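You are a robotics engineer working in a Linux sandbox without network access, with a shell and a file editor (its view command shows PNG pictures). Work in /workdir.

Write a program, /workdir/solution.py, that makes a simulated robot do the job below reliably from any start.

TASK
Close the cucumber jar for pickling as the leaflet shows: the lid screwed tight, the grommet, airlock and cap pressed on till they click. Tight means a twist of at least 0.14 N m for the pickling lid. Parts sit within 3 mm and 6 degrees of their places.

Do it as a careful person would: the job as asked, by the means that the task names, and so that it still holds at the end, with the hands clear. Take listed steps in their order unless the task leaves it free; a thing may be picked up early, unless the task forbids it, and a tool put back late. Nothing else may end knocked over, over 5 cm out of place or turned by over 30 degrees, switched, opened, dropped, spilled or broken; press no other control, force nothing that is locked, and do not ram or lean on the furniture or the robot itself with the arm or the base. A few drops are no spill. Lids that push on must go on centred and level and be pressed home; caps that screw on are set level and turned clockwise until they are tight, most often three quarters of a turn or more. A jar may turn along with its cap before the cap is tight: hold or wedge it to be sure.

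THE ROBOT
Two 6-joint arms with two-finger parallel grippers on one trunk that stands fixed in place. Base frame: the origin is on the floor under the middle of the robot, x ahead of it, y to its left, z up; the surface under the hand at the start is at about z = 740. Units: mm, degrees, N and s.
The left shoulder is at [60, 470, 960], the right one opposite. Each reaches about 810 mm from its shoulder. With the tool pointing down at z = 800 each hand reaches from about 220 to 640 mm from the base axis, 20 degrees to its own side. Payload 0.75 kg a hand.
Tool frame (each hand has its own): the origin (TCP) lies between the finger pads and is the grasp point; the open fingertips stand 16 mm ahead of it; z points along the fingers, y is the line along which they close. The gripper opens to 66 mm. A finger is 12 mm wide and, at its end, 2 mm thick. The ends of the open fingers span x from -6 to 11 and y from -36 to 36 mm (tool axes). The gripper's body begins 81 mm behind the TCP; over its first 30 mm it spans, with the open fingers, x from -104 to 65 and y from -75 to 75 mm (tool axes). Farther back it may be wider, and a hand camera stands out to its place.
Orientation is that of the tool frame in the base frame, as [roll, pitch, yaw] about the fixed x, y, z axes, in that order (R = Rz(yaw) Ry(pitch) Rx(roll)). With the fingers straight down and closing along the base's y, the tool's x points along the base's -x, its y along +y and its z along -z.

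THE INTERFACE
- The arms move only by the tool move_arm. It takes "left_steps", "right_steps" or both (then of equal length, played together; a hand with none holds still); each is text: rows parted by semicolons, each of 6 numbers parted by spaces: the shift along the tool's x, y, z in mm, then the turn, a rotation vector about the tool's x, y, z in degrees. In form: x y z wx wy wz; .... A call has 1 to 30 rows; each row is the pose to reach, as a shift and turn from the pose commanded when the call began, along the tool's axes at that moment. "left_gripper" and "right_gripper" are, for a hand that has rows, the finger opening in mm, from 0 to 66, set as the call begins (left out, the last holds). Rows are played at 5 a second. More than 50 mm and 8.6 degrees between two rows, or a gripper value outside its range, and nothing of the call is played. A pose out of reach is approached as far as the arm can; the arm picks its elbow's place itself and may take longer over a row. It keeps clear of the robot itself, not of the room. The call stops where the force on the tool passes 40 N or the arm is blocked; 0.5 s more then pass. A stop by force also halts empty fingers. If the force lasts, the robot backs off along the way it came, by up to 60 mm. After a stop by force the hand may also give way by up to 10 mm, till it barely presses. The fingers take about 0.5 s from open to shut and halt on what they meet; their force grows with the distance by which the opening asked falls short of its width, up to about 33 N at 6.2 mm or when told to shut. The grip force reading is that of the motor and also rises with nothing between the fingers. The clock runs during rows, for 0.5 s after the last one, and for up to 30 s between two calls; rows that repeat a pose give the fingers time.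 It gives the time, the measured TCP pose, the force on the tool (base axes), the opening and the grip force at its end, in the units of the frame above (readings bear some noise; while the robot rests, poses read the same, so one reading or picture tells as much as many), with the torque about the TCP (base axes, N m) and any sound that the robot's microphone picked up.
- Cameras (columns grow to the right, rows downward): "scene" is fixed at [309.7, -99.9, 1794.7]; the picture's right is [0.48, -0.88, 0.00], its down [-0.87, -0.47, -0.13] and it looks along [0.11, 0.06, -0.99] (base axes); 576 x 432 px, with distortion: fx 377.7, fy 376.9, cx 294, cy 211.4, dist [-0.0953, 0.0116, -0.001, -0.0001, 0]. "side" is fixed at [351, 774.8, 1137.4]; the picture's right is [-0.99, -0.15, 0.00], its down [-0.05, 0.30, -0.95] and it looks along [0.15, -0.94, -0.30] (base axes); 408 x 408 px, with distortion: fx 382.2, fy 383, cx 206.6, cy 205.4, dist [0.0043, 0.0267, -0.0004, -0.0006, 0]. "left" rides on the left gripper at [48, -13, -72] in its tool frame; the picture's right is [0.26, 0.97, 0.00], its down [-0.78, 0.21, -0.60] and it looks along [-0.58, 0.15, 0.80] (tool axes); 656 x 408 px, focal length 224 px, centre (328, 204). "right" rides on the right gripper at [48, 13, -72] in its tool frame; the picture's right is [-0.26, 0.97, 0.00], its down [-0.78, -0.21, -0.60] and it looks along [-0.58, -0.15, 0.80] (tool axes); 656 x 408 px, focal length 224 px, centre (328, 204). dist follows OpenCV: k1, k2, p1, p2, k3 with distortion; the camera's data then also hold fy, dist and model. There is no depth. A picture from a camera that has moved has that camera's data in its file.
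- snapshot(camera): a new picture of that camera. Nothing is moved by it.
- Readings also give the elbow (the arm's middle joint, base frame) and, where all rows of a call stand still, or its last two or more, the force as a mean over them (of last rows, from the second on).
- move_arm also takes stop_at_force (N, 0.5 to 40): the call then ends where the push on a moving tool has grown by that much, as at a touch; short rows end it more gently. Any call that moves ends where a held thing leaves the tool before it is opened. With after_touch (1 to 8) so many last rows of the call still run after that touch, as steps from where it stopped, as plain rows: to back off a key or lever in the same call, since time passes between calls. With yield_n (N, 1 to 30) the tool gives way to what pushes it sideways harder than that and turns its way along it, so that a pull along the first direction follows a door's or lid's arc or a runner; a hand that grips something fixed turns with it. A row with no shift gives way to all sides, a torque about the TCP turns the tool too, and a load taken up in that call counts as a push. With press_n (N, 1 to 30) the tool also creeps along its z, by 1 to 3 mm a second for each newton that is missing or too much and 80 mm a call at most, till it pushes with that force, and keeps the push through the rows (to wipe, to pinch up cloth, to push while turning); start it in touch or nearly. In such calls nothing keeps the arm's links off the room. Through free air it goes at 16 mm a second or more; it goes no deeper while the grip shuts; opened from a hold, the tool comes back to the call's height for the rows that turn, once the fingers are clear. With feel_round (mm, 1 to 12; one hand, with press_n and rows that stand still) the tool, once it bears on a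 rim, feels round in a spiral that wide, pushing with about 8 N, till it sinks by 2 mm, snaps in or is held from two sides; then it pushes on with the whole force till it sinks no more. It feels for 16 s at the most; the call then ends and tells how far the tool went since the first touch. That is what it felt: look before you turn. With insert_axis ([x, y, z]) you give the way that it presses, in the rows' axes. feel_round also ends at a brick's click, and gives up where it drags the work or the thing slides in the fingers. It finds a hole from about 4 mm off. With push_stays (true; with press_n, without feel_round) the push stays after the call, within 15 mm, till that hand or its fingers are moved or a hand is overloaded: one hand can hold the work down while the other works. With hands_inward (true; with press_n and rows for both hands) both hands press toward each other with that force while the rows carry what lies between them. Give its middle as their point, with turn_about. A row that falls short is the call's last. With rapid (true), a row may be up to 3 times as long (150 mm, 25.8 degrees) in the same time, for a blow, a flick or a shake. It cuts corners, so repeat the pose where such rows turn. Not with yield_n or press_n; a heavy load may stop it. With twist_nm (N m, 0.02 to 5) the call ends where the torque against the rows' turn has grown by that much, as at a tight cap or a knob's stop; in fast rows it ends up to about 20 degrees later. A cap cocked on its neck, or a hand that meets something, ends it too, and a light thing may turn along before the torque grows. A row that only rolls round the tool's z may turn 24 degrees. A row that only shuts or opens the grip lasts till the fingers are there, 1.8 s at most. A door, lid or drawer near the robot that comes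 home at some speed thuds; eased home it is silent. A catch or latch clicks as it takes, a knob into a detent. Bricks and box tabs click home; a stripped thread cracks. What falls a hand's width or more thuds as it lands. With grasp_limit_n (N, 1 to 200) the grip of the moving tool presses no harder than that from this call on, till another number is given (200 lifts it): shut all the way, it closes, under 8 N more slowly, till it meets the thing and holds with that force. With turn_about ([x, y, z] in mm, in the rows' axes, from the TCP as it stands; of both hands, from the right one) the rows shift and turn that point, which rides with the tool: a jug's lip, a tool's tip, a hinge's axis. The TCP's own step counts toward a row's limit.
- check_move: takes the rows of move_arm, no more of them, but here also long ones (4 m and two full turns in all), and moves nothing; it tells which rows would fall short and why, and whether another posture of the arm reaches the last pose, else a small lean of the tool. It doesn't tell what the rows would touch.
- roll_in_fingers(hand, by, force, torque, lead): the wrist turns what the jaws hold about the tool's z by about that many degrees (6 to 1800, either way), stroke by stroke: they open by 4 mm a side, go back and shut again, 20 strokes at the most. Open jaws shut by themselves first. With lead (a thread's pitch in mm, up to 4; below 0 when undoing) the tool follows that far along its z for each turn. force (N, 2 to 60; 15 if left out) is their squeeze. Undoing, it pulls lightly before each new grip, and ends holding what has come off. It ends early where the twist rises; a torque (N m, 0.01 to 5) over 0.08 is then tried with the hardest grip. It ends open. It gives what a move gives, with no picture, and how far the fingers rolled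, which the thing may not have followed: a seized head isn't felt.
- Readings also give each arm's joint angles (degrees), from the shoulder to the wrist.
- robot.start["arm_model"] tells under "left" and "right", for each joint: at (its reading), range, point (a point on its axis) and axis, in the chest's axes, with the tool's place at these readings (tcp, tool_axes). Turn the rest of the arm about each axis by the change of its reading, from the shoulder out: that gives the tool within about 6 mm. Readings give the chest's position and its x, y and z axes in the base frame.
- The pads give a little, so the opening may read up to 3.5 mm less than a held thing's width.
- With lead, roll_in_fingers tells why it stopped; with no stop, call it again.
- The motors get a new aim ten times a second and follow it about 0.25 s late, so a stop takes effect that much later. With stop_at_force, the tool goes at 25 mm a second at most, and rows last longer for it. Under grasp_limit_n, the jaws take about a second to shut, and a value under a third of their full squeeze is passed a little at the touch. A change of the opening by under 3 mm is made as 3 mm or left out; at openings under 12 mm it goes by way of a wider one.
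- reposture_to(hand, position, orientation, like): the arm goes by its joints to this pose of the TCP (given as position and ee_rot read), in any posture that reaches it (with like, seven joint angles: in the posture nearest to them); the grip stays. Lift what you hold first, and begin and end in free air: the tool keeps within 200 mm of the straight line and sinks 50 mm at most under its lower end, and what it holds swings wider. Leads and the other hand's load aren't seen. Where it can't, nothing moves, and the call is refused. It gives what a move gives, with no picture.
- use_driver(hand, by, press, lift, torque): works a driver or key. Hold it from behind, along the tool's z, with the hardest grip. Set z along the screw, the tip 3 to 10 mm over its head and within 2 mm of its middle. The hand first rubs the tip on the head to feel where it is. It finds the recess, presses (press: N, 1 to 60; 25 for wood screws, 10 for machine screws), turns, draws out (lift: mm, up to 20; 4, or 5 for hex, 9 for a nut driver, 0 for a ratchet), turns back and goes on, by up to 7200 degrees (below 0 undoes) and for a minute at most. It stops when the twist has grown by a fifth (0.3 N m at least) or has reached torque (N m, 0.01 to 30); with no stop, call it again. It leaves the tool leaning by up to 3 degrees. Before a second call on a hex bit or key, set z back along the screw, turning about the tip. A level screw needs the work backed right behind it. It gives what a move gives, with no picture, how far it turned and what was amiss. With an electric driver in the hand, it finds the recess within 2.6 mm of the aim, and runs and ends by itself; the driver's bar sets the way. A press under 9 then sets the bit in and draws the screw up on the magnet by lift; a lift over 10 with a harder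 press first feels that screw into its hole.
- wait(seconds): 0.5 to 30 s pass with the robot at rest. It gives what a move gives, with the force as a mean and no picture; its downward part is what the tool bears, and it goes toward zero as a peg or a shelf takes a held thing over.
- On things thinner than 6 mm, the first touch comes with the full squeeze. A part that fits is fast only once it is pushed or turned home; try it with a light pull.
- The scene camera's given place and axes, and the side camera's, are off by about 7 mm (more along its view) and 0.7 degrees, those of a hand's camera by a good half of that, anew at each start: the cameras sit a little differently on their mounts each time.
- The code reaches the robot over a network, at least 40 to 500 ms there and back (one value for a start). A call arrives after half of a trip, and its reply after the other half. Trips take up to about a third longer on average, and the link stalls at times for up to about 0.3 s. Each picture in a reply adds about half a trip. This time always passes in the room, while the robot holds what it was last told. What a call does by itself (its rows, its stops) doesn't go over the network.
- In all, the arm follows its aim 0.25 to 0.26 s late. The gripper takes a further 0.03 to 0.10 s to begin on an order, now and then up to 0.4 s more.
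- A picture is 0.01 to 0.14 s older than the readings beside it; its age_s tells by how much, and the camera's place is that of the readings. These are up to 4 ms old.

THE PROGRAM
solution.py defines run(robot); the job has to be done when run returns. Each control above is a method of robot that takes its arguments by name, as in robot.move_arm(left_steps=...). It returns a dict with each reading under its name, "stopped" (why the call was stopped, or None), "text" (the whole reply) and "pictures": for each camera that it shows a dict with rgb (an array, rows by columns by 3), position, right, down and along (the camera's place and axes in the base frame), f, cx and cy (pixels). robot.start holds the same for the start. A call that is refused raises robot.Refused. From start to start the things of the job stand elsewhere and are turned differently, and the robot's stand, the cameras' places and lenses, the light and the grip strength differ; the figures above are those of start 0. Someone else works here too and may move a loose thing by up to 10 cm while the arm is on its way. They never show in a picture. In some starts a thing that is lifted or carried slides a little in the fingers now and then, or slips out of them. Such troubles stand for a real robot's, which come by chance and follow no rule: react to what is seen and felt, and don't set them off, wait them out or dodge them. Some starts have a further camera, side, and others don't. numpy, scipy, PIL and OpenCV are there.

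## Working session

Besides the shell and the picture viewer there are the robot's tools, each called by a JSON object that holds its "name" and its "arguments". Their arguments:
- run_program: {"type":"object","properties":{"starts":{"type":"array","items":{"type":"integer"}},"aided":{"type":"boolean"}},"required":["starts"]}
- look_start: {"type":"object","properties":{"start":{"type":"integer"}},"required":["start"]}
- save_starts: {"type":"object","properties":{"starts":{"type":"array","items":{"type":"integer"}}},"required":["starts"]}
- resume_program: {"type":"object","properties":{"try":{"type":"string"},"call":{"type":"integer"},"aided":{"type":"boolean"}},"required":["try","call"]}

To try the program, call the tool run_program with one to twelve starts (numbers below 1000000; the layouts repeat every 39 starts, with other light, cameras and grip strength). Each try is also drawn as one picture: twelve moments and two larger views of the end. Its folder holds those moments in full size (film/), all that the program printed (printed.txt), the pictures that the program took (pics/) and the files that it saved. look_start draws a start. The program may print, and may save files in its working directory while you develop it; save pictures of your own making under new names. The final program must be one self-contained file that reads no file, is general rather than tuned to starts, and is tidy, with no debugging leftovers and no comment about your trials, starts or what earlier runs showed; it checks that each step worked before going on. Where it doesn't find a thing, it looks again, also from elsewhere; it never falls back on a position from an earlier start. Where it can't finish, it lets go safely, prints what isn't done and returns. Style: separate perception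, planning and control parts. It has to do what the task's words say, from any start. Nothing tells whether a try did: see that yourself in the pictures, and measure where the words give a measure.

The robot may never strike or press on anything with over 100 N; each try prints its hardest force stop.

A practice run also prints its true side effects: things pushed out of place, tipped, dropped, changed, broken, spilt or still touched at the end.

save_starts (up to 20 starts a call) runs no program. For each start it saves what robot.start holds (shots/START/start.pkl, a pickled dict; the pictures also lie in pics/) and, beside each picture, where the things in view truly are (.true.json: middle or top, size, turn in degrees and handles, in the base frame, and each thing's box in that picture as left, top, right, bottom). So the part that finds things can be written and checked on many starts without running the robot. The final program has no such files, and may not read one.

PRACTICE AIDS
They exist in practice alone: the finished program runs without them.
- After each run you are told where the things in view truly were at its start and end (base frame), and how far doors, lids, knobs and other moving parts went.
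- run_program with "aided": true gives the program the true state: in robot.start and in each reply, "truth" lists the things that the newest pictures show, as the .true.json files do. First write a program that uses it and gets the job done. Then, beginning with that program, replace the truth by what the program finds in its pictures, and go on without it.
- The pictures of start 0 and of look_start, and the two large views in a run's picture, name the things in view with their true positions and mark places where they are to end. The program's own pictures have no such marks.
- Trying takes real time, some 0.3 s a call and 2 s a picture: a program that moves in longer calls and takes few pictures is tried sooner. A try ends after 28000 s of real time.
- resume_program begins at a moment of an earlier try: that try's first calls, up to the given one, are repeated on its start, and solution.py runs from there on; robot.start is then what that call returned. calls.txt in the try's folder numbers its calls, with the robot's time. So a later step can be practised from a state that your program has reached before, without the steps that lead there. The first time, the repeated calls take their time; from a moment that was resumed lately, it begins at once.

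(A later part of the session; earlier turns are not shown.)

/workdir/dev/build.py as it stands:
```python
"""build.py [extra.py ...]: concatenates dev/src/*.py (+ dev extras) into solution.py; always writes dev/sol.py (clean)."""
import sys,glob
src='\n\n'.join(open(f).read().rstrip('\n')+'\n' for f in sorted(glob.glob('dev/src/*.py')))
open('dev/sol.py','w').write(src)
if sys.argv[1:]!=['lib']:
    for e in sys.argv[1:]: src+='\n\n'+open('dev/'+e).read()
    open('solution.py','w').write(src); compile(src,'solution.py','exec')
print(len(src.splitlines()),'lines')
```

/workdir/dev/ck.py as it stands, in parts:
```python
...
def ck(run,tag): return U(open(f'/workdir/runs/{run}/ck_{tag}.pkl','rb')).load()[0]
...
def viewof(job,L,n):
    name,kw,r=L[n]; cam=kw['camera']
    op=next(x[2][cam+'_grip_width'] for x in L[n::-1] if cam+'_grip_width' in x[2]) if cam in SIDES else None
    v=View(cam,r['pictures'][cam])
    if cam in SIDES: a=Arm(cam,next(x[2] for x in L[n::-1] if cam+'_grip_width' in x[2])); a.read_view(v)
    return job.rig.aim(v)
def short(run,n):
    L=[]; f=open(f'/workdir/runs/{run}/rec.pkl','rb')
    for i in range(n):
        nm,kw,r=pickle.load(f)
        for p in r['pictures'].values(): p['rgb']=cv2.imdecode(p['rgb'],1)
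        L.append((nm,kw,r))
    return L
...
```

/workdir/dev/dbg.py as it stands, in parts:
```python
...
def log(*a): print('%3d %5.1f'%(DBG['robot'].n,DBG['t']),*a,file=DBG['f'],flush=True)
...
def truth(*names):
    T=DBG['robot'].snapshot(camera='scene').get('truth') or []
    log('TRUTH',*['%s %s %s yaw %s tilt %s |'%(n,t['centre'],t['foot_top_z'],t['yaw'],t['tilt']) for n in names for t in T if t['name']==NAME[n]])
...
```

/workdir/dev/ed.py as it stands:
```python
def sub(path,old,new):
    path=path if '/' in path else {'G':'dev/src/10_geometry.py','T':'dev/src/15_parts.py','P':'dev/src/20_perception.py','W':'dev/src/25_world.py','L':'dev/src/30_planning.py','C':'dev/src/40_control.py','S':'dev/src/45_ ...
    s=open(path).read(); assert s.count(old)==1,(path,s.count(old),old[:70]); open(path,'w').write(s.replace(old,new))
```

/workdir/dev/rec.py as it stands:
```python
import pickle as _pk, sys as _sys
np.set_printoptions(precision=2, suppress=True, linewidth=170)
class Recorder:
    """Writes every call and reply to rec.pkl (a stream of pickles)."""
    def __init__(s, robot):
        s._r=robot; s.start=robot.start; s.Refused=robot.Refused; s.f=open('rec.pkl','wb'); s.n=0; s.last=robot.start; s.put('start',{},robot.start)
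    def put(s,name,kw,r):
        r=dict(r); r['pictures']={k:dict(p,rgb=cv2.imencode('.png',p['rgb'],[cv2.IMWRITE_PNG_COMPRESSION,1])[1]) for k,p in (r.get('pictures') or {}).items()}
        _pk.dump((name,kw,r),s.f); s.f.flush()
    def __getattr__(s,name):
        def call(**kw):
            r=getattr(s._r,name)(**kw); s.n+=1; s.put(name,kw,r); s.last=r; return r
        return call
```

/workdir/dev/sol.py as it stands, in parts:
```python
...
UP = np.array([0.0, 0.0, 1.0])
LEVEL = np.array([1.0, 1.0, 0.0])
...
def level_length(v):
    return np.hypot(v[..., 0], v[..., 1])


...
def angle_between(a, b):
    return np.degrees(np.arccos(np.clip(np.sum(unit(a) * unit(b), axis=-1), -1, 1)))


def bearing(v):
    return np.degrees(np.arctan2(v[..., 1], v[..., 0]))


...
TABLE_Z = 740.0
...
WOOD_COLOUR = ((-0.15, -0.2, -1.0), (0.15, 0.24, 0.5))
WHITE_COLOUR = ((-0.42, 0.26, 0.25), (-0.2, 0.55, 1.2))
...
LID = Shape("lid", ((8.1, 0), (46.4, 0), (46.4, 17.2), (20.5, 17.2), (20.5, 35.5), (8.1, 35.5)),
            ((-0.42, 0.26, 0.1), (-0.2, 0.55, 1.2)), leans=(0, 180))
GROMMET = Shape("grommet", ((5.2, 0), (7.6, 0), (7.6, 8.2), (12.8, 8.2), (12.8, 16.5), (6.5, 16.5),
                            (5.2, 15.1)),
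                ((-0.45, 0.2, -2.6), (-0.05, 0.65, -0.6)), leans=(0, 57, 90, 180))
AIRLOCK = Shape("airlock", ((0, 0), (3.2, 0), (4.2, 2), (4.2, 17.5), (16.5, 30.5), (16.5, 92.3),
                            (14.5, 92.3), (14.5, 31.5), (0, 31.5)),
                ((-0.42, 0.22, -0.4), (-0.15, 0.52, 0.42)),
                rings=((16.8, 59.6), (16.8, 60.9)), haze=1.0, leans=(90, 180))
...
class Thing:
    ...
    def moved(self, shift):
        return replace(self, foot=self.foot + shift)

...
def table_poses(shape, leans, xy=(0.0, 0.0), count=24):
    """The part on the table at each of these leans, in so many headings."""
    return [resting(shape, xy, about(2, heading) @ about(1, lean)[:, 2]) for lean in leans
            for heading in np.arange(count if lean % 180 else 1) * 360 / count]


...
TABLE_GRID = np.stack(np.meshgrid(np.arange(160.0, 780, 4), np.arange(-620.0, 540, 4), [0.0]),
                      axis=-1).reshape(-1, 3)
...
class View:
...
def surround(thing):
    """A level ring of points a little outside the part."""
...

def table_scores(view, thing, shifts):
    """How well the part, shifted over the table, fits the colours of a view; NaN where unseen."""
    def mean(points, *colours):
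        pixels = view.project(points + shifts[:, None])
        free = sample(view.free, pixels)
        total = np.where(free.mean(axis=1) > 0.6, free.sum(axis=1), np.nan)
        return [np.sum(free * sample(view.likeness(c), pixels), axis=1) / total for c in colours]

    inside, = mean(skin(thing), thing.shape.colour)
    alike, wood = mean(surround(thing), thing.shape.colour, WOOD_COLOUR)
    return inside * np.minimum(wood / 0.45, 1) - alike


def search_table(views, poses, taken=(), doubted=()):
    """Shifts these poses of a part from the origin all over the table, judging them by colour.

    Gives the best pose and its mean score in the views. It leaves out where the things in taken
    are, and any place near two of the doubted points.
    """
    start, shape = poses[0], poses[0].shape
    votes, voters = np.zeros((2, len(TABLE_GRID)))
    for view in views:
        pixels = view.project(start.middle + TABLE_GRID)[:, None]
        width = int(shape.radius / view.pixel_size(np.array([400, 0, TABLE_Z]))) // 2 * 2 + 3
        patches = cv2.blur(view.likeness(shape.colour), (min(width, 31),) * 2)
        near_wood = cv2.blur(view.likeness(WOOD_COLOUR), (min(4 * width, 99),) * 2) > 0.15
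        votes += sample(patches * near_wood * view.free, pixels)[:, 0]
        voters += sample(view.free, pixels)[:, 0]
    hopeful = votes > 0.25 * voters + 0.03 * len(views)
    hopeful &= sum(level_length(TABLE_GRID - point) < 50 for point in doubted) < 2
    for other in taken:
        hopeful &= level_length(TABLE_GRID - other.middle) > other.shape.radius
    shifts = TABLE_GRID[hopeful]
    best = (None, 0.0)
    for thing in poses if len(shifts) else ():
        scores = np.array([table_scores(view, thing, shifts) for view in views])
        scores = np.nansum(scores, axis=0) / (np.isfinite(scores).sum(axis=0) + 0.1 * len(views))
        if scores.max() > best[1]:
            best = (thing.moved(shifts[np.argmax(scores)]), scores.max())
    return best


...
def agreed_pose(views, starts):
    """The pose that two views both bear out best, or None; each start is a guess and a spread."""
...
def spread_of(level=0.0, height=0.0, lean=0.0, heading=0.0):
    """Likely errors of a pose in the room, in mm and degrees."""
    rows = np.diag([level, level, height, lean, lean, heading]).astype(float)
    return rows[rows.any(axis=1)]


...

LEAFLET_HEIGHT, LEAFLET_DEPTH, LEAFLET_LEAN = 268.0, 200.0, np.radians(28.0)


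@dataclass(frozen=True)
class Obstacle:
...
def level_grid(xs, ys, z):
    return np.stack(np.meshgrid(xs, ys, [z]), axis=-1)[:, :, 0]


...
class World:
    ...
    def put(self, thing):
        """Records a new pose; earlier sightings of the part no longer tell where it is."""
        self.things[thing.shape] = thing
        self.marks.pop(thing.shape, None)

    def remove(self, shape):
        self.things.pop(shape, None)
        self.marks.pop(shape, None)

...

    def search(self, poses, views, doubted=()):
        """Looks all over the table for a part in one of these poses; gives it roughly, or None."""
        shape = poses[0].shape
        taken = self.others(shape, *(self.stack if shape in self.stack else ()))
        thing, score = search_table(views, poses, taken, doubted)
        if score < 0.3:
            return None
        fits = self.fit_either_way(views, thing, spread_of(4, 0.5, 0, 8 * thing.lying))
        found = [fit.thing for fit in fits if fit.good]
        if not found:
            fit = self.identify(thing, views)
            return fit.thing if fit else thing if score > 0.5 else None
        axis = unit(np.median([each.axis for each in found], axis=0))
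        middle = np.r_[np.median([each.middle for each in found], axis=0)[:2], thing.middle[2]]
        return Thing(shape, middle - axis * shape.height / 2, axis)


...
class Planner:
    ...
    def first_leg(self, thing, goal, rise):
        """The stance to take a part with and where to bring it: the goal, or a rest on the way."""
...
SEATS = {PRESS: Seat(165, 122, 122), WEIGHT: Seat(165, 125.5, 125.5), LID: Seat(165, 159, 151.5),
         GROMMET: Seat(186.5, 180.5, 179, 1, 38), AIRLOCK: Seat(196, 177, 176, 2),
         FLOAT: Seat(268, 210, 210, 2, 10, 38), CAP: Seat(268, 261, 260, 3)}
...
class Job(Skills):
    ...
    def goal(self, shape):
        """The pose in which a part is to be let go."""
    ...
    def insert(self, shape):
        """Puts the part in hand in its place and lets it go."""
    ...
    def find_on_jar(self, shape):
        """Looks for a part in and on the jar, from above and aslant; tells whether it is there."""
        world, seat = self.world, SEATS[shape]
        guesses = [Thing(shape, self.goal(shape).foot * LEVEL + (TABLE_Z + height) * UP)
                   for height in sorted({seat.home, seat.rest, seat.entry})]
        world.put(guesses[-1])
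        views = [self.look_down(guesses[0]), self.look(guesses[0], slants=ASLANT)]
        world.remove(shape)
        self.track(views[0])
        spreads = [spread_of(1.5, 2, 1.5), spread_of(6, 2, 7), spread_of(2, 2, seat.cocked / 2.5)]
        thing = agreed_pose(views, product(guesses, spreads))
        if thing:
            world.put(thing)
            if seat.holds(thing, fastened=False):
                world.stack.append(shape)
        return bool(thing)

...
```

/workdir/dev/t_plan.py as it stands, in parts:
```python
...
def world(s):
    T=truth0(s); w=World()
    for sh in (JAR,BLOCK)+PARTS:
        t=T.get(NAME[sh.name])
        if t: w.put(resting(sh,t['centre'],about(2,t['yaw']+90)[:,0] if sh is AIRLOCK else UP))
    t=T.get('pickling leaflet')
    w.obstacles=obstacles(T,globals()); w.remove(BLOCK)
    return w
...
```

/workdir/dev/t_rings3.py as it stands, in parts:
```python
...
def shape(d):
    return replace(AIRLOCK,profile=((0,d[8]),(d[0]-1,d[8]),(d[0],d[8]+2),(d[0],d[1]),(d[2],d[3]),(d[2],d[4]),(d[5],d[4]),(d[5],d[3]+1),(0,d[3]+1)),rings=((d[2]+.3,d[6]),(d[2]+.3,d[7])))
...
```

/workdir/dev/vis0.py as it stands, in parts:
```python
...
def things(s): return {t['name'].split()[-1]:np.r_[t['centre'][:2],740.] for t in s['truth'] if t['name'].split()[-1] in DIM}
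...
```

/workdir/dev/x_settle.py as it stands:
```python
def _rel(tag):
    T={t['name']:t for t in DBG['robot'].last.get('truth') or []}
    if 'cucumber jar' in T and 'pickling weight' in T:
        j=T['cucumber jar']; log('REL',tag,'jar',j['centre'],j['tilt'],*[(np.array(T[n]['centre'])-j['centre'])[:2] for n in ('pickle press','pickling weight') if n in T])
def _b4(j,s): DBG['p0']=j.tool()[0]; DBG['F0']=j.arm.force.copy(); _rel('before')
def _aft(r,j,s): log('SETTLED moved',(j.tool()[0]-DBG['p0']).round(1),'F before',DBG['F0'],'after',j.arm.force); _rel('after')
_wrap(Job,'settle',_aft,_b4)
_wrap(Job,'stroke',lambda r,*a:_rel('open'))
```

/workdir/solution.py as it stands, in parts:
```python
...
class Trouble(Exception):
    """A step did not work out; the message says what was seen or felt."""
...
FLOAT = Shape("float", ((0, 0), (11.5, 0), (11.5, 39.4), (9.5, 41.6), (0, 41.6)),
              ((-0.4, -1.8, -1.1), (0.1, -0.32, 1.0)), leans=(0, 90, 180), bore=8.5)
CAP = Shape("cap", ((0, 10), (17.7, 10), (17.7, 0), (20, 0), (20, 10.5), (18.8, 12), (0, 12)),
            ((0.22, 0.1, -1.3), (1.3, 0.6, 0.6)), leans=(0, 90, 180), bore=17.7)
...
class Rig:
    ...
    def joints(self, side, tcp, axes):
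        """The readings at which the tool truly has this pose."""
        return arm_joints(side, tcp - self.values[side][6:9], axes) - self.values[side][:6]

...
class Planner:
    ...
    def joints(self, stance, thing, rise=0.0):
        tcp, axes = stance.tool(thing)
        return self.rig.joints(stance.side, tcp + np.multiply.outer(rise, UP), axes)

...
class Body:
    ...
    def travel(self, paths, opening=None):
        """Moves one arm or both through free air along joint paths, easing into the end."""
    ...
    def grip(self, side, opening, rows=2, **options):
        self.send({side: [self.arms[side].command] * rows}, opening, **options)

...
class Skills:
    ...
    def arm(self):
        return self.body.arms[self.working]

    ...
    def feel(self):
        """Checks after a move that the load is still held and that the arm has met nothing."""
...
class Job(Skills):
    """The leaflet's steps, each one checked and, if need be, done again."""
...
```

```bash
cd /workdir && python3 - <<'EOF'
import sys; sys.path.insert(0,'dev')
from ed import sub
sub('P','''def table_scores(view, thing, shifts):
    """How well the part, shifted over the table, fits the colours of a view; NaN where unseen."""
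''','''def colour_scores(view, thing, shifts, ground=WOOD_COLOUR):
    """How well the part, shifted over a ground, fits the colours of a view; NaN where unseen."""
''')
sub('P','''    alike, wood = mean(surround(thing), thing.shape.colour, WOOD_COLOUR)
    return inside * np.minimum(wood / 0.45, 1) - alike
''','''    alike, bare = mean(surround(thing), thing.shape.colour, ground)
    return inside * np.minimum(bare / 0.45, 1) - alike


def best_shift(views, thing, shifts, ground=WOOD_COLOUR):
    """The part where it fits the colours of the views best, and its mean score there."""
    scores = np.array([colour_scores(view, thing, shifts, ground) for view in views])
    scores = np.nansum(scores, axis=0) / (np.isfinite(scores).sum(axis=0) + 0.1 * len(views))
    return thing.moved(shifts[np.argmax(scores)]), scores.max()
''')
sub('P','''    shifts = TABLE_GRID[hopeful]
    best = (None, 0.0)
    for thing in poses if len(shifts) else ():
        scores = np.array([table_scores(view, thing, shifts) for view in views])
        scores = np.nansum(scores, axis=0) / (np.isfinite(scores).sum(axis=0) + 0.1 * len(views))
        if scores.max() > best[1]:
            best = (thing.moved(shifts[np.argmax(scores)]), scores.max())
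    return best
''','''    found = [best_shift(views, thing, TABLE_GRID[hopeful]) for thing in poses if hopeful.any()]
    return max([(None, 0.0), *found], key=lambda each: each[1])
''')
sub('W','''    def search(self, poses, views, doubted=()):
''','''    def search_stack(self, shape, views):
        """Looks in two views for a part that has fallen on the closed jar; gives it, or None."""
        span, found = np.arange(-45.0, 46, 3), []
        for ledge, height, radius in LEDGES:
            if ledge in self.stack:
                shifts = level_grid(span, span, height - TABLE_Z).reshape(-1, 3)
                shifts = shifts[level_length(shifts) < radius] + self.things[ledge].foot
                found += [best_shift(views, pose, shifts, WHITE_COLOUR)
                          for pose in table_poses(shape, {30, *shape.leans}, count=8)]
        found.sort(key=lambda each: -each[1])
        guesses = [thing for thing, score in found[:30] if score > 0.2]
        return agreed_pose(views, product(guesses, [spread_of(2.5, 3, 10)]))

    def search(self, poses, views, doubted=()):
''')
sub('W','''LEAFLET_HEIGHT, LEAFLET_DEPTH, LEAFLET_LEAN = 268.0, 200.0, np.radians(28.0)
''','''LEAFLET_HEIGHT, LEAFLET_DEPTH, LEAFLET_LEAN = 268.0, 200.0, np.radians(28.0)
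# Where a dropped part can stay on the closed jar: on which part, how high on it, how far out.
LEDGES = (LID, 17.2, 46), (LID, 35.5, 20), (AIRLOCK, 92.3, 16)
''')
sub('J','''        thing = agreed_pose(views, product(guesses, spreads))
''','''        thing = agreed_pose(views, product(guesses, spreads)) or world.search_stack(shape, views)
''')
EOF
grep -rn "table_scores" dev/src dev/*.py | cut -c1-120; cat dev/ck.py; python3 dev/build.py lib
```

```text
dev/sol.py:464:def table_scores(view, thing, shifts):
dev/sol.py:499:        scores = np.array([table_scores(view, thing, shifts) for view in views])
dev/sol_020.py:432:def table_scores(view, thing, shifts):
dev/sol_020.py:465:        scores = np.array([table_scores(view, thing, shifts) for view in views])
dev/sol_021.py:435:def table_scores(view, thing, shifts):
dev/sol_021.py:468:        scores = np.array([table_scores(view, thing, shifts) for view in views])
dev/sol_026.py:439:def table_scores(view, thing, shifts):
dev/sol_026.py:472:        scores = np.array([table_scores(view, thing, shifts) for view in views])
dev/sol_028.py:442:def table_scores(view, thing, shifts):
dev/sol_028.py:475:        scores = np.array([table_scores(view, thing, shifts) for view in views])
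dev/sol_029.py:442:def table_scores(view, thing, shifts):
dev/sol_029.py:475:        scores = np.array([table_scores(view, thing, shifts) for view in views])
dev/sol_030.py:445:def table_scores(view, thing, shifts):
dev/sol_030.py:478:        scores = np.array([table_scores(view, thing, shifts) for view in views])
dev/sol_031.py:454:def table_scores(view, thing, shifts):
dev/sol_031.py:487:        scores = np.array([table_scores(view, thing, shifts) for view in views])
dev/solution_67eeb152.py:462:def table_scores(view, thing, shifts):
dev/solution_67eeb152.py:497:        scores = np.array([table_scores(view, thing, shifts) for view in views])
dev/solution_c7f3c4d0.py:464:def table_scores(view, thing, shifts):
dev/solution_c7f3c4d0.py:499:        scores = np.array([table_scores(view, thing, shifts) for view in views])
dev/solution_d0b04350.py:462:def table_scores(view, thing, shifts):
dev/solution_d0b04350.py:497:        scores = np.array([table_scores(view, thing, shifts) for view in views])
dev/solution_d1b377c1.py:464:def table_scores(view, thing, shifts):
dev/solution_d1b377c1.py:499:        scores = np.array([table_scores(view, thing, shifts) for view in views])
dev/solution_e405e712.py:462:def table_scores(view, thing, shifts):
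dev/solution_e405e712.py:495:        scores = np.array([table_scores(view, thing, shifts) for view in views])
"""Offline: load a checkpoint of a run and its recording."""
import sys,os,pickle,numpy as np
sys.path.insert(0,'/workdir/dev')
from load import *
import builtins
G={'__name__':'solx'}
import types
mod=types.ModuleType('solx'); sys.modules['solx']=mod
exec(compile(open('/workdir/dev/sol.py').read(),'sol.py','exec'),mod.__dict__)
globals().update({k:v for k,v in mod.__dict__.items() if not k.startswith('__')})
builtins._G=mod.__dict__
np.set_printoptions(precision=2,suppress=True,linewidth=170)
class U(pickle.Unpickler):
    def persistent_load(s,n): return None if n=='ROBOT' else mod.__dict__[n.upper()]
def ck(run,tag): return U(open(f'/workdir/runs/{run}/ck_{tag}.pkl','rb')).load()[0]
def rec(run): return load('/workdir/runs/'+run)
def qof(r,side):
    return arm_joints(side,np.array(r[side+'_position'],float),Rotation.from_euler('xyz',r[side+'_ee_rot'],degrees=True).as_matrix())
def viewof(job,L,n):
    name,kw,r=L[n]; cam=kw['camera']
    op=next(x[2][cam+'_grip_width'] for x in L[n::-1] if cam+'_grip_width' in x[2]) if cam in SIDES else None
    v=View(cam,r['pictures'][cam])
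    if cam in SIDES: a=Arm(cam,next(x[2] for x in L[n::-1] if cam+'_grip_width' in x[2])); a.read_view(v)
    return job.rig.aim(v)
def short(run,n):
    L=[]; f=open(f'/workdir/runs/{run}/rec.pkl','rb')
    for i in range(n):
        nm,kw,r=pickle.load(f)
        for p in r['pictures'].values(): p['rgb']=cv2.imdecode(p['rgb'],1)
        L.append((nm,kw,r))
    return L
class Leaflet: pass
mod.Leaflet=Leaflet
def upgrade(job,run):
    """Old checkpoints: obstacles from the survey."""
    w=job.world
    if not hasattr(w,'obstacles'):
        j0=ck(run,'press'); L=short(run,18); V=[viewof(j0,L,i) for i in range(1,18) if L[i][0]=='snapshot']; th=j0.world.others(BLOCK)
        w.obstacles=list(filter(None,(find_leaflet([v for v in V if v.camera=='scene'][-1],th),find_block(V,th)))); w.remove(BLOCK)
    return job
2473 lines
```

```bash
cd /workdir && cat > dev/t_perch.py <<'EOF'
import sys,time; sys.path.insert(0,'/workdir/dev')
from ck import *
run='077_start271'; job=ck(run,'grommet'); L=short(run,223); w=job.world; w.remove(GROMMET)
V=[viewof(job,L,n) for n in (220,222)]
t=time.time(); th=w.search_stack(GROMMET,V); print(time.time()-t, th and (th.middle-w.things[LID].foot*LEVEL, angle_between(th.axis,UP), bearing(th.axis)))
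w.put(th); job.planner.shunned=[]
st,end=job.planner.first_leg(th,job.goal(GROMMET),SEATS[GROMMET].rise); print(st.side,st.held.axis,st.heading,st.cost,end.foot)
EOF
python3 dev/t_perch.py
```

```text
4.295263051986694 (array([  0.36,  -1.05, 933.12]), np.float64(43.09434586212737), np.float64(108.19497719812833))
right [ 0.67 -0.   -0.74] 175.0 2.1538179107903432 [ 493.47 -140.8   920.5 ]
```

```bash
cd /workdir && cat > dev/x_drop2.py <<'EOF'
# practice only: lets the small parts fall over the jar, to exercise the recovery
DROP=dict(left={GROMMET:2,AIRLOCK:1,FLOAT:1,CAP:1},rnd=np.random.default_rng())
_approach=Job.approach
def _dapproach(j,shape):
    st=_approach(j,shape)
    if DROP['left'].get(shape):
        DROP['left'][shape]-=1; r=DROP['rnd']; a=r.uniform(0,6.28); d=r.uniform(2,30 if shape is GROMMET else 16)
        q=j.planner.joints(st,j.goal(shape).moved(d*np.array([np.cos(a),np.sin(a),0])),SEATS[shape].rise)
        if not np.isfinite(q).all(): return st
        j.body.travel({st.side:[q]}); log('DROP',shape.name,'%.0f off'%d)
        j.body.grip(st.side,j.arm.opening+8,4); j.body.travel({st.side:[j.planner.joints(st,j.goal(shape),SEATS[shape].rise+45)]}); j.body.grip(st.side,0,5,grasp_limit_n=20)
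        truth(shape.name,'jar'); j.feel(); log('STILL HELD'); raise Trouble('practice drop')
    return st
Job.approach=_dapproach
EOF
python3 dev/build.py rec.py dbg.py x_settle.py x_drop2.py
for r in 260 236 266; do grep -B3 "TROUBLE the lid is not" runs/077_start$r/log.txt | cut -c1-150; done; grep -h "SETTLED" runs/077_*/log.txt | python3 -c "
import sys,re,numpy as np
M=np.array([[float(x) for x in re.findall(r'-?\d+\.?\d*',l.split('moved')[1])] for l in sys.stdin]); d=np.hypot(M[:,0],M[:,1]); print(len(M),'moved',np.percentile(d,[50,75,90,100]).round(1),'dz',M[:,2].mean().round(2),'lat F before',np.percentile(np.hypot(M[:,3],M[:,4]),[50,90,100]).round(1),'after',np.percentile(np.hypot(M[:,6],M[:,7]),[50,90,100]).round(1))"; grep "REL" runs/077_start271/log.txt | cut -c1-110
```

```text
2596 lines
 76 131.6 PICK lid left tilt 0 head 320 cost 0.9 [512.  135.6 757.8]
 77 135.8   mv l 9 p [517.9 127.4 843.2] F [-3.1  2.7  0.5] tz -0.03 g 55.0 0.1  
 78 135.8     fit p78 lid 0.15/0.97/0.03 d [-0.6 -8.   0.1] 0.0 deg foot [511.4 127.5 740.1] BAD
 78 135.8 TROUBLE the lid is not where it was
162 246.7   mv r 15 p [511.9 -70.6 961.5] F [-4.6 -3.5 -0.9] tz -0.06 g 54.8 0.1  
163 246.7     fit p163 lid 0.54/0.91/1.00 d [ 0.1  0.1 -0.3] 0.0 deg foot [511.8 -76.3 892.8] BAD
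164 246.7     fit p164 lid 0.51/0.91/1.00 d [-0.   0.1 -0.2] 0.0 deg foot [511.7 -76.3 892.8] BAD
164 246.7 TROUBLE the lid is not where it was
136 183.5   mv r 16 p [ 305.8 -542.4 1112. ] F [ 2.4 -0.8  1.6] tz -0.07 g 65.9 0.2  
137 186.1   mv l 10 p [349.8 355.2 836.3] F [-0.1  0.4  0.3] tz 0.0 g 55.0 0.0  
138 186.1     fit p138 lid 0.18/0.91/0.18 d [ 4.5 -4.1  1.3] 0.0 deg foot [320.5 356.6 741.3] BAD
138 186.1 TROUBLE the lid is not where it was
44 moved [0.2 0.3 0.5 0.9] dz -0.07 lat F before [5.6 8.4 9.3] after [2.8 5.4 6.5]
166 268.4 REL before jar [501.0, -141.0, 822.0] 0 [0. 1.] [0. 1.]
168 271.3 REL after jar [501.0, -141.0, 823.0] 0 [0. 1.] [0. 1.]
169 272.7 REL open jar [501.0, -141.0, 822.0] 0 [0. 1.] [0. 1.]
175 289.7 REL before jar [501.0, -141.0, 822.0] 0 [1. 1.] [0. 1.]
177 292.7 REL after jar [501.0, -141.0, 822.0] 0 [1. 1.] [0. 1.]
178 294.1 REL open jar [501.0, -141.0, 822.0] 0 [1. 1.] [0. 1.]
185 312.1 REL before jar [501.0, -141.0, 822.0] 0 [1. 1.] [0. 1.]
187 315.1 REL after jar [501.0, -141.0, 822.0] 0 [1. 1.] [0. 1.]
188 316.4 REL open jar [501.0, -141.0, 822.0] 0 [1. 1.] [0. 1.]
197 332.6 REL before jar [501.0, -142.0, 822.0] 0 [1. 1.] [0. 1.]
199 335.6 REL after jar [500.0, -142.0, 823.0] 0 [2. 1.] [1. 1.]
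200 336.9 REL open jar [500.0, -142.0, 822.0] 0 [2. 1.] [1. 1.]
```

```bash
cd /workdir && awk '$1>=158 && $1<=200' runs/077_start236/log.txt | grep -v " mv \| off \|REL\|swung" | cut -c1-130; cp runs/077_start236/p163.png /tmp/m.png; grep -h "fit p.* lid " runs/0[3-7]*/log.txt | awk '{split($6,a,"/"); if (a[3]>0.8 && a[2]>0.4) print a[1]}' | python3 -c "
import sys,numpy as np
v=np.array([float(x) for x in sys.stdin]); print(len(v),np.percentile(v,[0,0.2,1,5,25,50]), np.sort(v)[:25])"
```

```text
160 241.6 SETTLED moved [-0.1 -0.2  0.3] F before [-3.7 -3.   6.9] after [-3.4 -3.9  0. ]
163 246.7     fit p163 lid 0.54/0.91/1.00 d [ 0.1  0.1 -0.3] 0.0 deg foot [511.8 -76.3 892.8] BAD
164 246.7     fit p164 lid 0.51/0.91/1.00 d [-0.   0.1 -0.2] 0.0 deg foot [511.7 -76.3 892.8] BAD
164 246.7 TROUBLE the lid is not where it was
164 246.7 BACK_OFF
166 250.7 FIND_JAR
168 253.5     fit p168 lid 0.61/1.00/1.00 d [0.4 0.2 0.8] 0.0 deg foot [512.2 -76.2 893.8] 
168 253.5 FIND_ON_JAR
172 257.1     fit p170 weight 0.26/1.00/0.00 d [  0.7 -10.4   0.4] 0.0 deg foot [513.1 -86.9 865. ] BAD
172 257.1 AGREED (array([512.7, -75.8, 893.9]), '1.2 deg')
172 257.1 INSPECT
174 262.6     fit p174 lid 0.86/1.00/1.00 d [-0.3 -0.1 -0.2] 0.7 deg foot [512.4 -75.9 893.7] 
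174 262.6 SCREW
174 262.6 STROKE right tilt 18 head 85 cost 4.7 90.0
176 265.8     fit p176 lid 0.54/0.93/1.00 d [-0.5 -0.6 -0.2] 0.0 deg foot [511.9 -76.5 893.5] BAD
177 265.8     fit p177 lid 0.59/0.93/1.00 d [-0.5 -0.4 -0.6] 0.0 deg foot [511.9 -76.3 893.1] 
184 278.5 SETTLED moved [-0.  -0.2  0.2] F before [-4.5 -3.7  3.3] after [ 0.3 -0.3  0.2]
187 282.9     fit p187 lid 0.67/0.93/1.00 d [-0.2 -0.1 -0.6] 0.0 deg foot [511.7 -76.4 891.3] 
195 297.1 SETTLED moved [-0.4 -0.3  0.4] F before [-3.1 -3.6 15.2] after [-4.1 -3.7 -3.7]
197 299.6 INSPECT
199 301.0     fit p199 lid 0.90/0.94/0.98 d [-0.1  1.9  0.7] 0.3 deg foot [511.6 -74.5 890.4] 
199 301.0 CHECKPOINT grommet call 199
199 301.0 PICK grommet right tilt 18 head 55 cost 1.1 [ 580.2 -167.5  748.2]
2721 [0.4  0.51 0.58 0.68 0.76 0.83] [0.4  0.42 0.43 0.43 0.5  0.51 0.51 0.52 0.52 0.52 0.52 0.52 0.53 0.54
 0.54 0.54 0.54 0.54 0.55 0.56 0.57 0.57 0.57 0.57 0.57]
```

View /tmp/m.png

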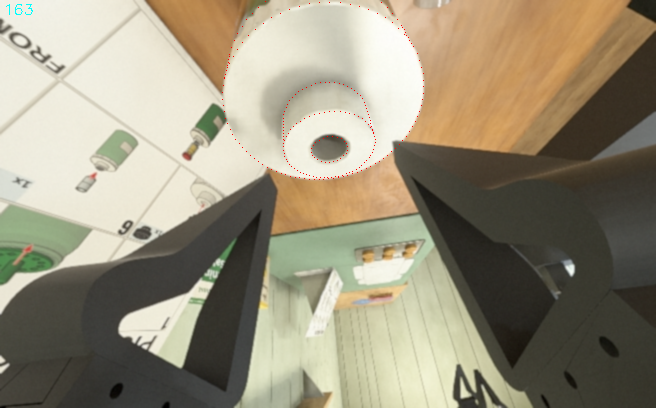

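```bash
cd /workdir && grep "fit p.* lid .*BAD" runs/0[2-7]*/log.txt | awk '{for(i=1;i<=NF;i++) if($i=="lid"){split($(i+1),a,"/"); if (a[3]>0.5 && a[1]>0.25) print}}' | sed 's/runs\///; s/\/log.txt://; s/  */ /g' | cut -d' ' -f1-14 | cut -c1-100 | head -50
```

```text
020_start2361 471.5 fit p361 lid 0.98/0.26/1.00 d [-0.5 -0.6 1.3] 0.0 deg foot [508.9
020_start6308 416.3 fit p308 lid 1.00/0.28/1.00 d [ 0.1 -0. 0.9] 0.0 deg foot
021_start10195 248.8 fit p195 lid 0.33/0.91/0.57 d [2.7 0.8 0.3] 0.0 deg foot [576.7
021_start10213 273.5 fit p213 lid 0.40/0.94/0.66 d [0.9 3.3 2.9] 0.0 deg foot [574.9
021_start10219 279.9 fit p219 lid 0.49/0.93/0.97 d [ 2.2 1.3 -6.5] 5.2 deg foot
021_start11387 506.2 fit p387 lid 0.91/0.30/1.00 d [ 0.3 0. -0.5] 0.0 deg foot
021_start11401 520.0 fit p401 lid 1.00/0.29/1.00 d [ 0.8 -0.3 -0.2] 0.0 deg foot
021_start13286 386.1 fit p286 lid 0.96/0.30/1.00 d [ 0.3 -0.1 1. ] 0.0 deg
026_start25172 349.5 fit p172 lid 0.44/0.95/0.94 d [-0.4 1.5 -1.7] 0.0 deg foot [535.3
028_start26365 585.3 fit p365 lid 0.71/0.26/1.00 d [-0.2 -0.1 0.1] 0.0 deg foot [331.4
028_start27157 244.7 fit p149 lid 0.26/0.88/0.95 d [-0.6 -0.8 -0.3] 0.0 deg foot [
028_start27159 248.1 fit p149 lid 0.26/0.88/0.95 d [-0.6 -0.8 -0.3] 0.0 deg foot [
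028_start27168 264.1 fit p149 lid 0.33/0.94/0.76 d [-6.6 -0.9 -0. ] 0.0 deg foot
028_start27170 267.1 fit p149 lid 0.33/0.94/0.76 d [-6.6 -0.9 -0. ] 0.0 deg foot
028_start27172 271.5 fit p149 lid 0.29/0.95/0.77 d [-7.7 -5.1 0.1] 0.0 deg foot [
028_start27178 282.5 fit p149 lid 0.29/0.95/0.77 d [-7.7 -5.1 0.1] 0.0 deg foot [
028_start27184 294.4 fit p149 lid 0.29/0.95/0.77 d [-7.7 -5.1 0.1] 0.0 deg foot [
028_start28171 240.8 fit p171 lid 0.49/0.94/0.90 d [-7.3 -3.9 -0.2] 0.0 deg foot [380.7
028_start28173 244.4 fit p171 lid 0.49/0.94/0.90 d [-7.3 -3.9 -0.2] 0.0 deg foot [380.7
028_start28179 255.4 fit p171 lid 0.48/0.94/0.90 d [ 0.8 -3.7 -0. ] 0.0 deg
028_start28185 266.8 fit p185 lid 0.46/0.99/0.90 d [ 1.1 10.6 -0.7] 0.0 deg foot
028_start28189 275.1 fit p189 lid 0.45/1.00/1.00 d [-2.7 15.1 -0.3] 0.0 deg foot [377.3
028_start28191 280.2 fit p189 lid 0.50/1.00/1.00 d [-1.4 -0.8 -1. ] 0.0 deg foot
028_start28197 290.9 fit p197 lid 0.42/0.98/0.89 d [ 1.2 -8.4 1.4] 0.0 deg foot
028_start28201 296.6 fit p201 lid 0.48/1.00/1.00 d [-5. -0.7 0.4] 0.0 deg foot [375.
028_start28203 300.9 fit p201 lid 0.48/1.00/1.00 d [-5. -0.7 0.4] 0.0 deg foot [375.
028_start28209 314.8 fit p209 lid 0.31/0.95/1.00 d [ 0.5 4.9 -0.7] 0.0 deg foot
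028_start28213 324.5 fit p213 lid 0.38/1.00/1.00 d [-10.8 11.5 -0.4] 0.0 deg foot [377.2
028_start28215 329.5 fit p213 lid 0.40/1.00/1.00 d [-2.7 -4.5 -0.3] 0.0 deg foot [377.3
028_start28221 341.0 fit p213 lid 0.40/1.00/1.00 d [-2.7 -4.5 -0.3] 0.0 deg foot [377.3
028_start28227 355.1 fit p227 lid 0.39/0.98/0.87 d [-5. 11.3 -0.9] 0.0 deg foot [371.
028_start28231 365.4 fit p231 lid 0.40/1.00/0.99 d [-10. 10.8 -0.1] 0.0 deg foot [378.
028_start28233 370.4 fit p231 lid 0.54/1.00/1.00 d [-9.4 -4.7 -0.7] 0.0 deg foot [374.6
028_start28239 381.4 fit p231 lid 0.54/1.00/1.00 d [-5.4 -0.7 -0.7] 0.0 deg foot [374.6
028_start28245 391.4 fit p245 lid 0.40/0.87/0.92 d [9.4 3.3 1. ] 0.0 deg foot
030_start40291 442.8 fit p291 lid 0.81/0.25/1.00 d [-0.1 0.1 0.6] 0.0 deg foot [
036_start1016111 145.8 fit p111 lid 0.49/0.66/0.54 d [-0.4 0.3 0.2] 0.6 deg foot [508.4
036_start1016111 145.8 fit p111 lid 0.48/0.66/0.54 d [-0.4 0.3 0.2] 0.6 deg foot [508.4
036_start1071137 217.3 fit p137 lid 0.52/0.69/0.91 d [-0.3 -0.2 -0.3] 0.5 deg foot [
036_start1071137 217.3 fit p137 lid 0.53/0.68/0.91 d [-0.3 -0.1 -0.3] 0.8 deg foot [
036_start1071137 217.3 fit p137 lid 0.54/0.68/0.91 d [-0.3 -0.1 -0.2] 1.0 deg foot [
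037_start58243 353.4 fit p243 lid 0.68/0.28/1.00 d [-0.4 0. 1.1] 0.0 deg foot [
038_start64153 200.9 fit p153 lid 0.43/0.66/0.93 d [ 1. -0.7 -0.8] 0.6 deg foot
038_start66126 201.7 fit p126 lid 0.46/0.71/0.68 d [-0.7 0.9 -0.7] 1.1 deg foot [
038_start66129 206.2 fit p129 lid 0.51/0.71/0.62 d [-0.7 0.7 -0.5] 1.0 deg foot [
040_start74175 294.5 fit p175 lid 0.50/0.69/0.87 d [0. 0.3 0.3] 0.5 deg foot [
040_start74185 306.9 fit p185 lid 0.51/0.69/0.81 d [-0. 0.2 0.2] 0.3 deg foot [
040_start74185 306.9 fit p185 lid 0.52/0.69/0.81 d [-0. 0.3 0.2] 0.3 deg foot [
040_start75217 335.1 fit p217 lid 0.94/0.21/1.00 d [0.5 0.3 0. ] 0.0 deg foot
040_start76282 515.9 fit p282 lid 0.82/0.19/0.67 d [ 0.7 0.4 -0. ] 0.0 deg
```

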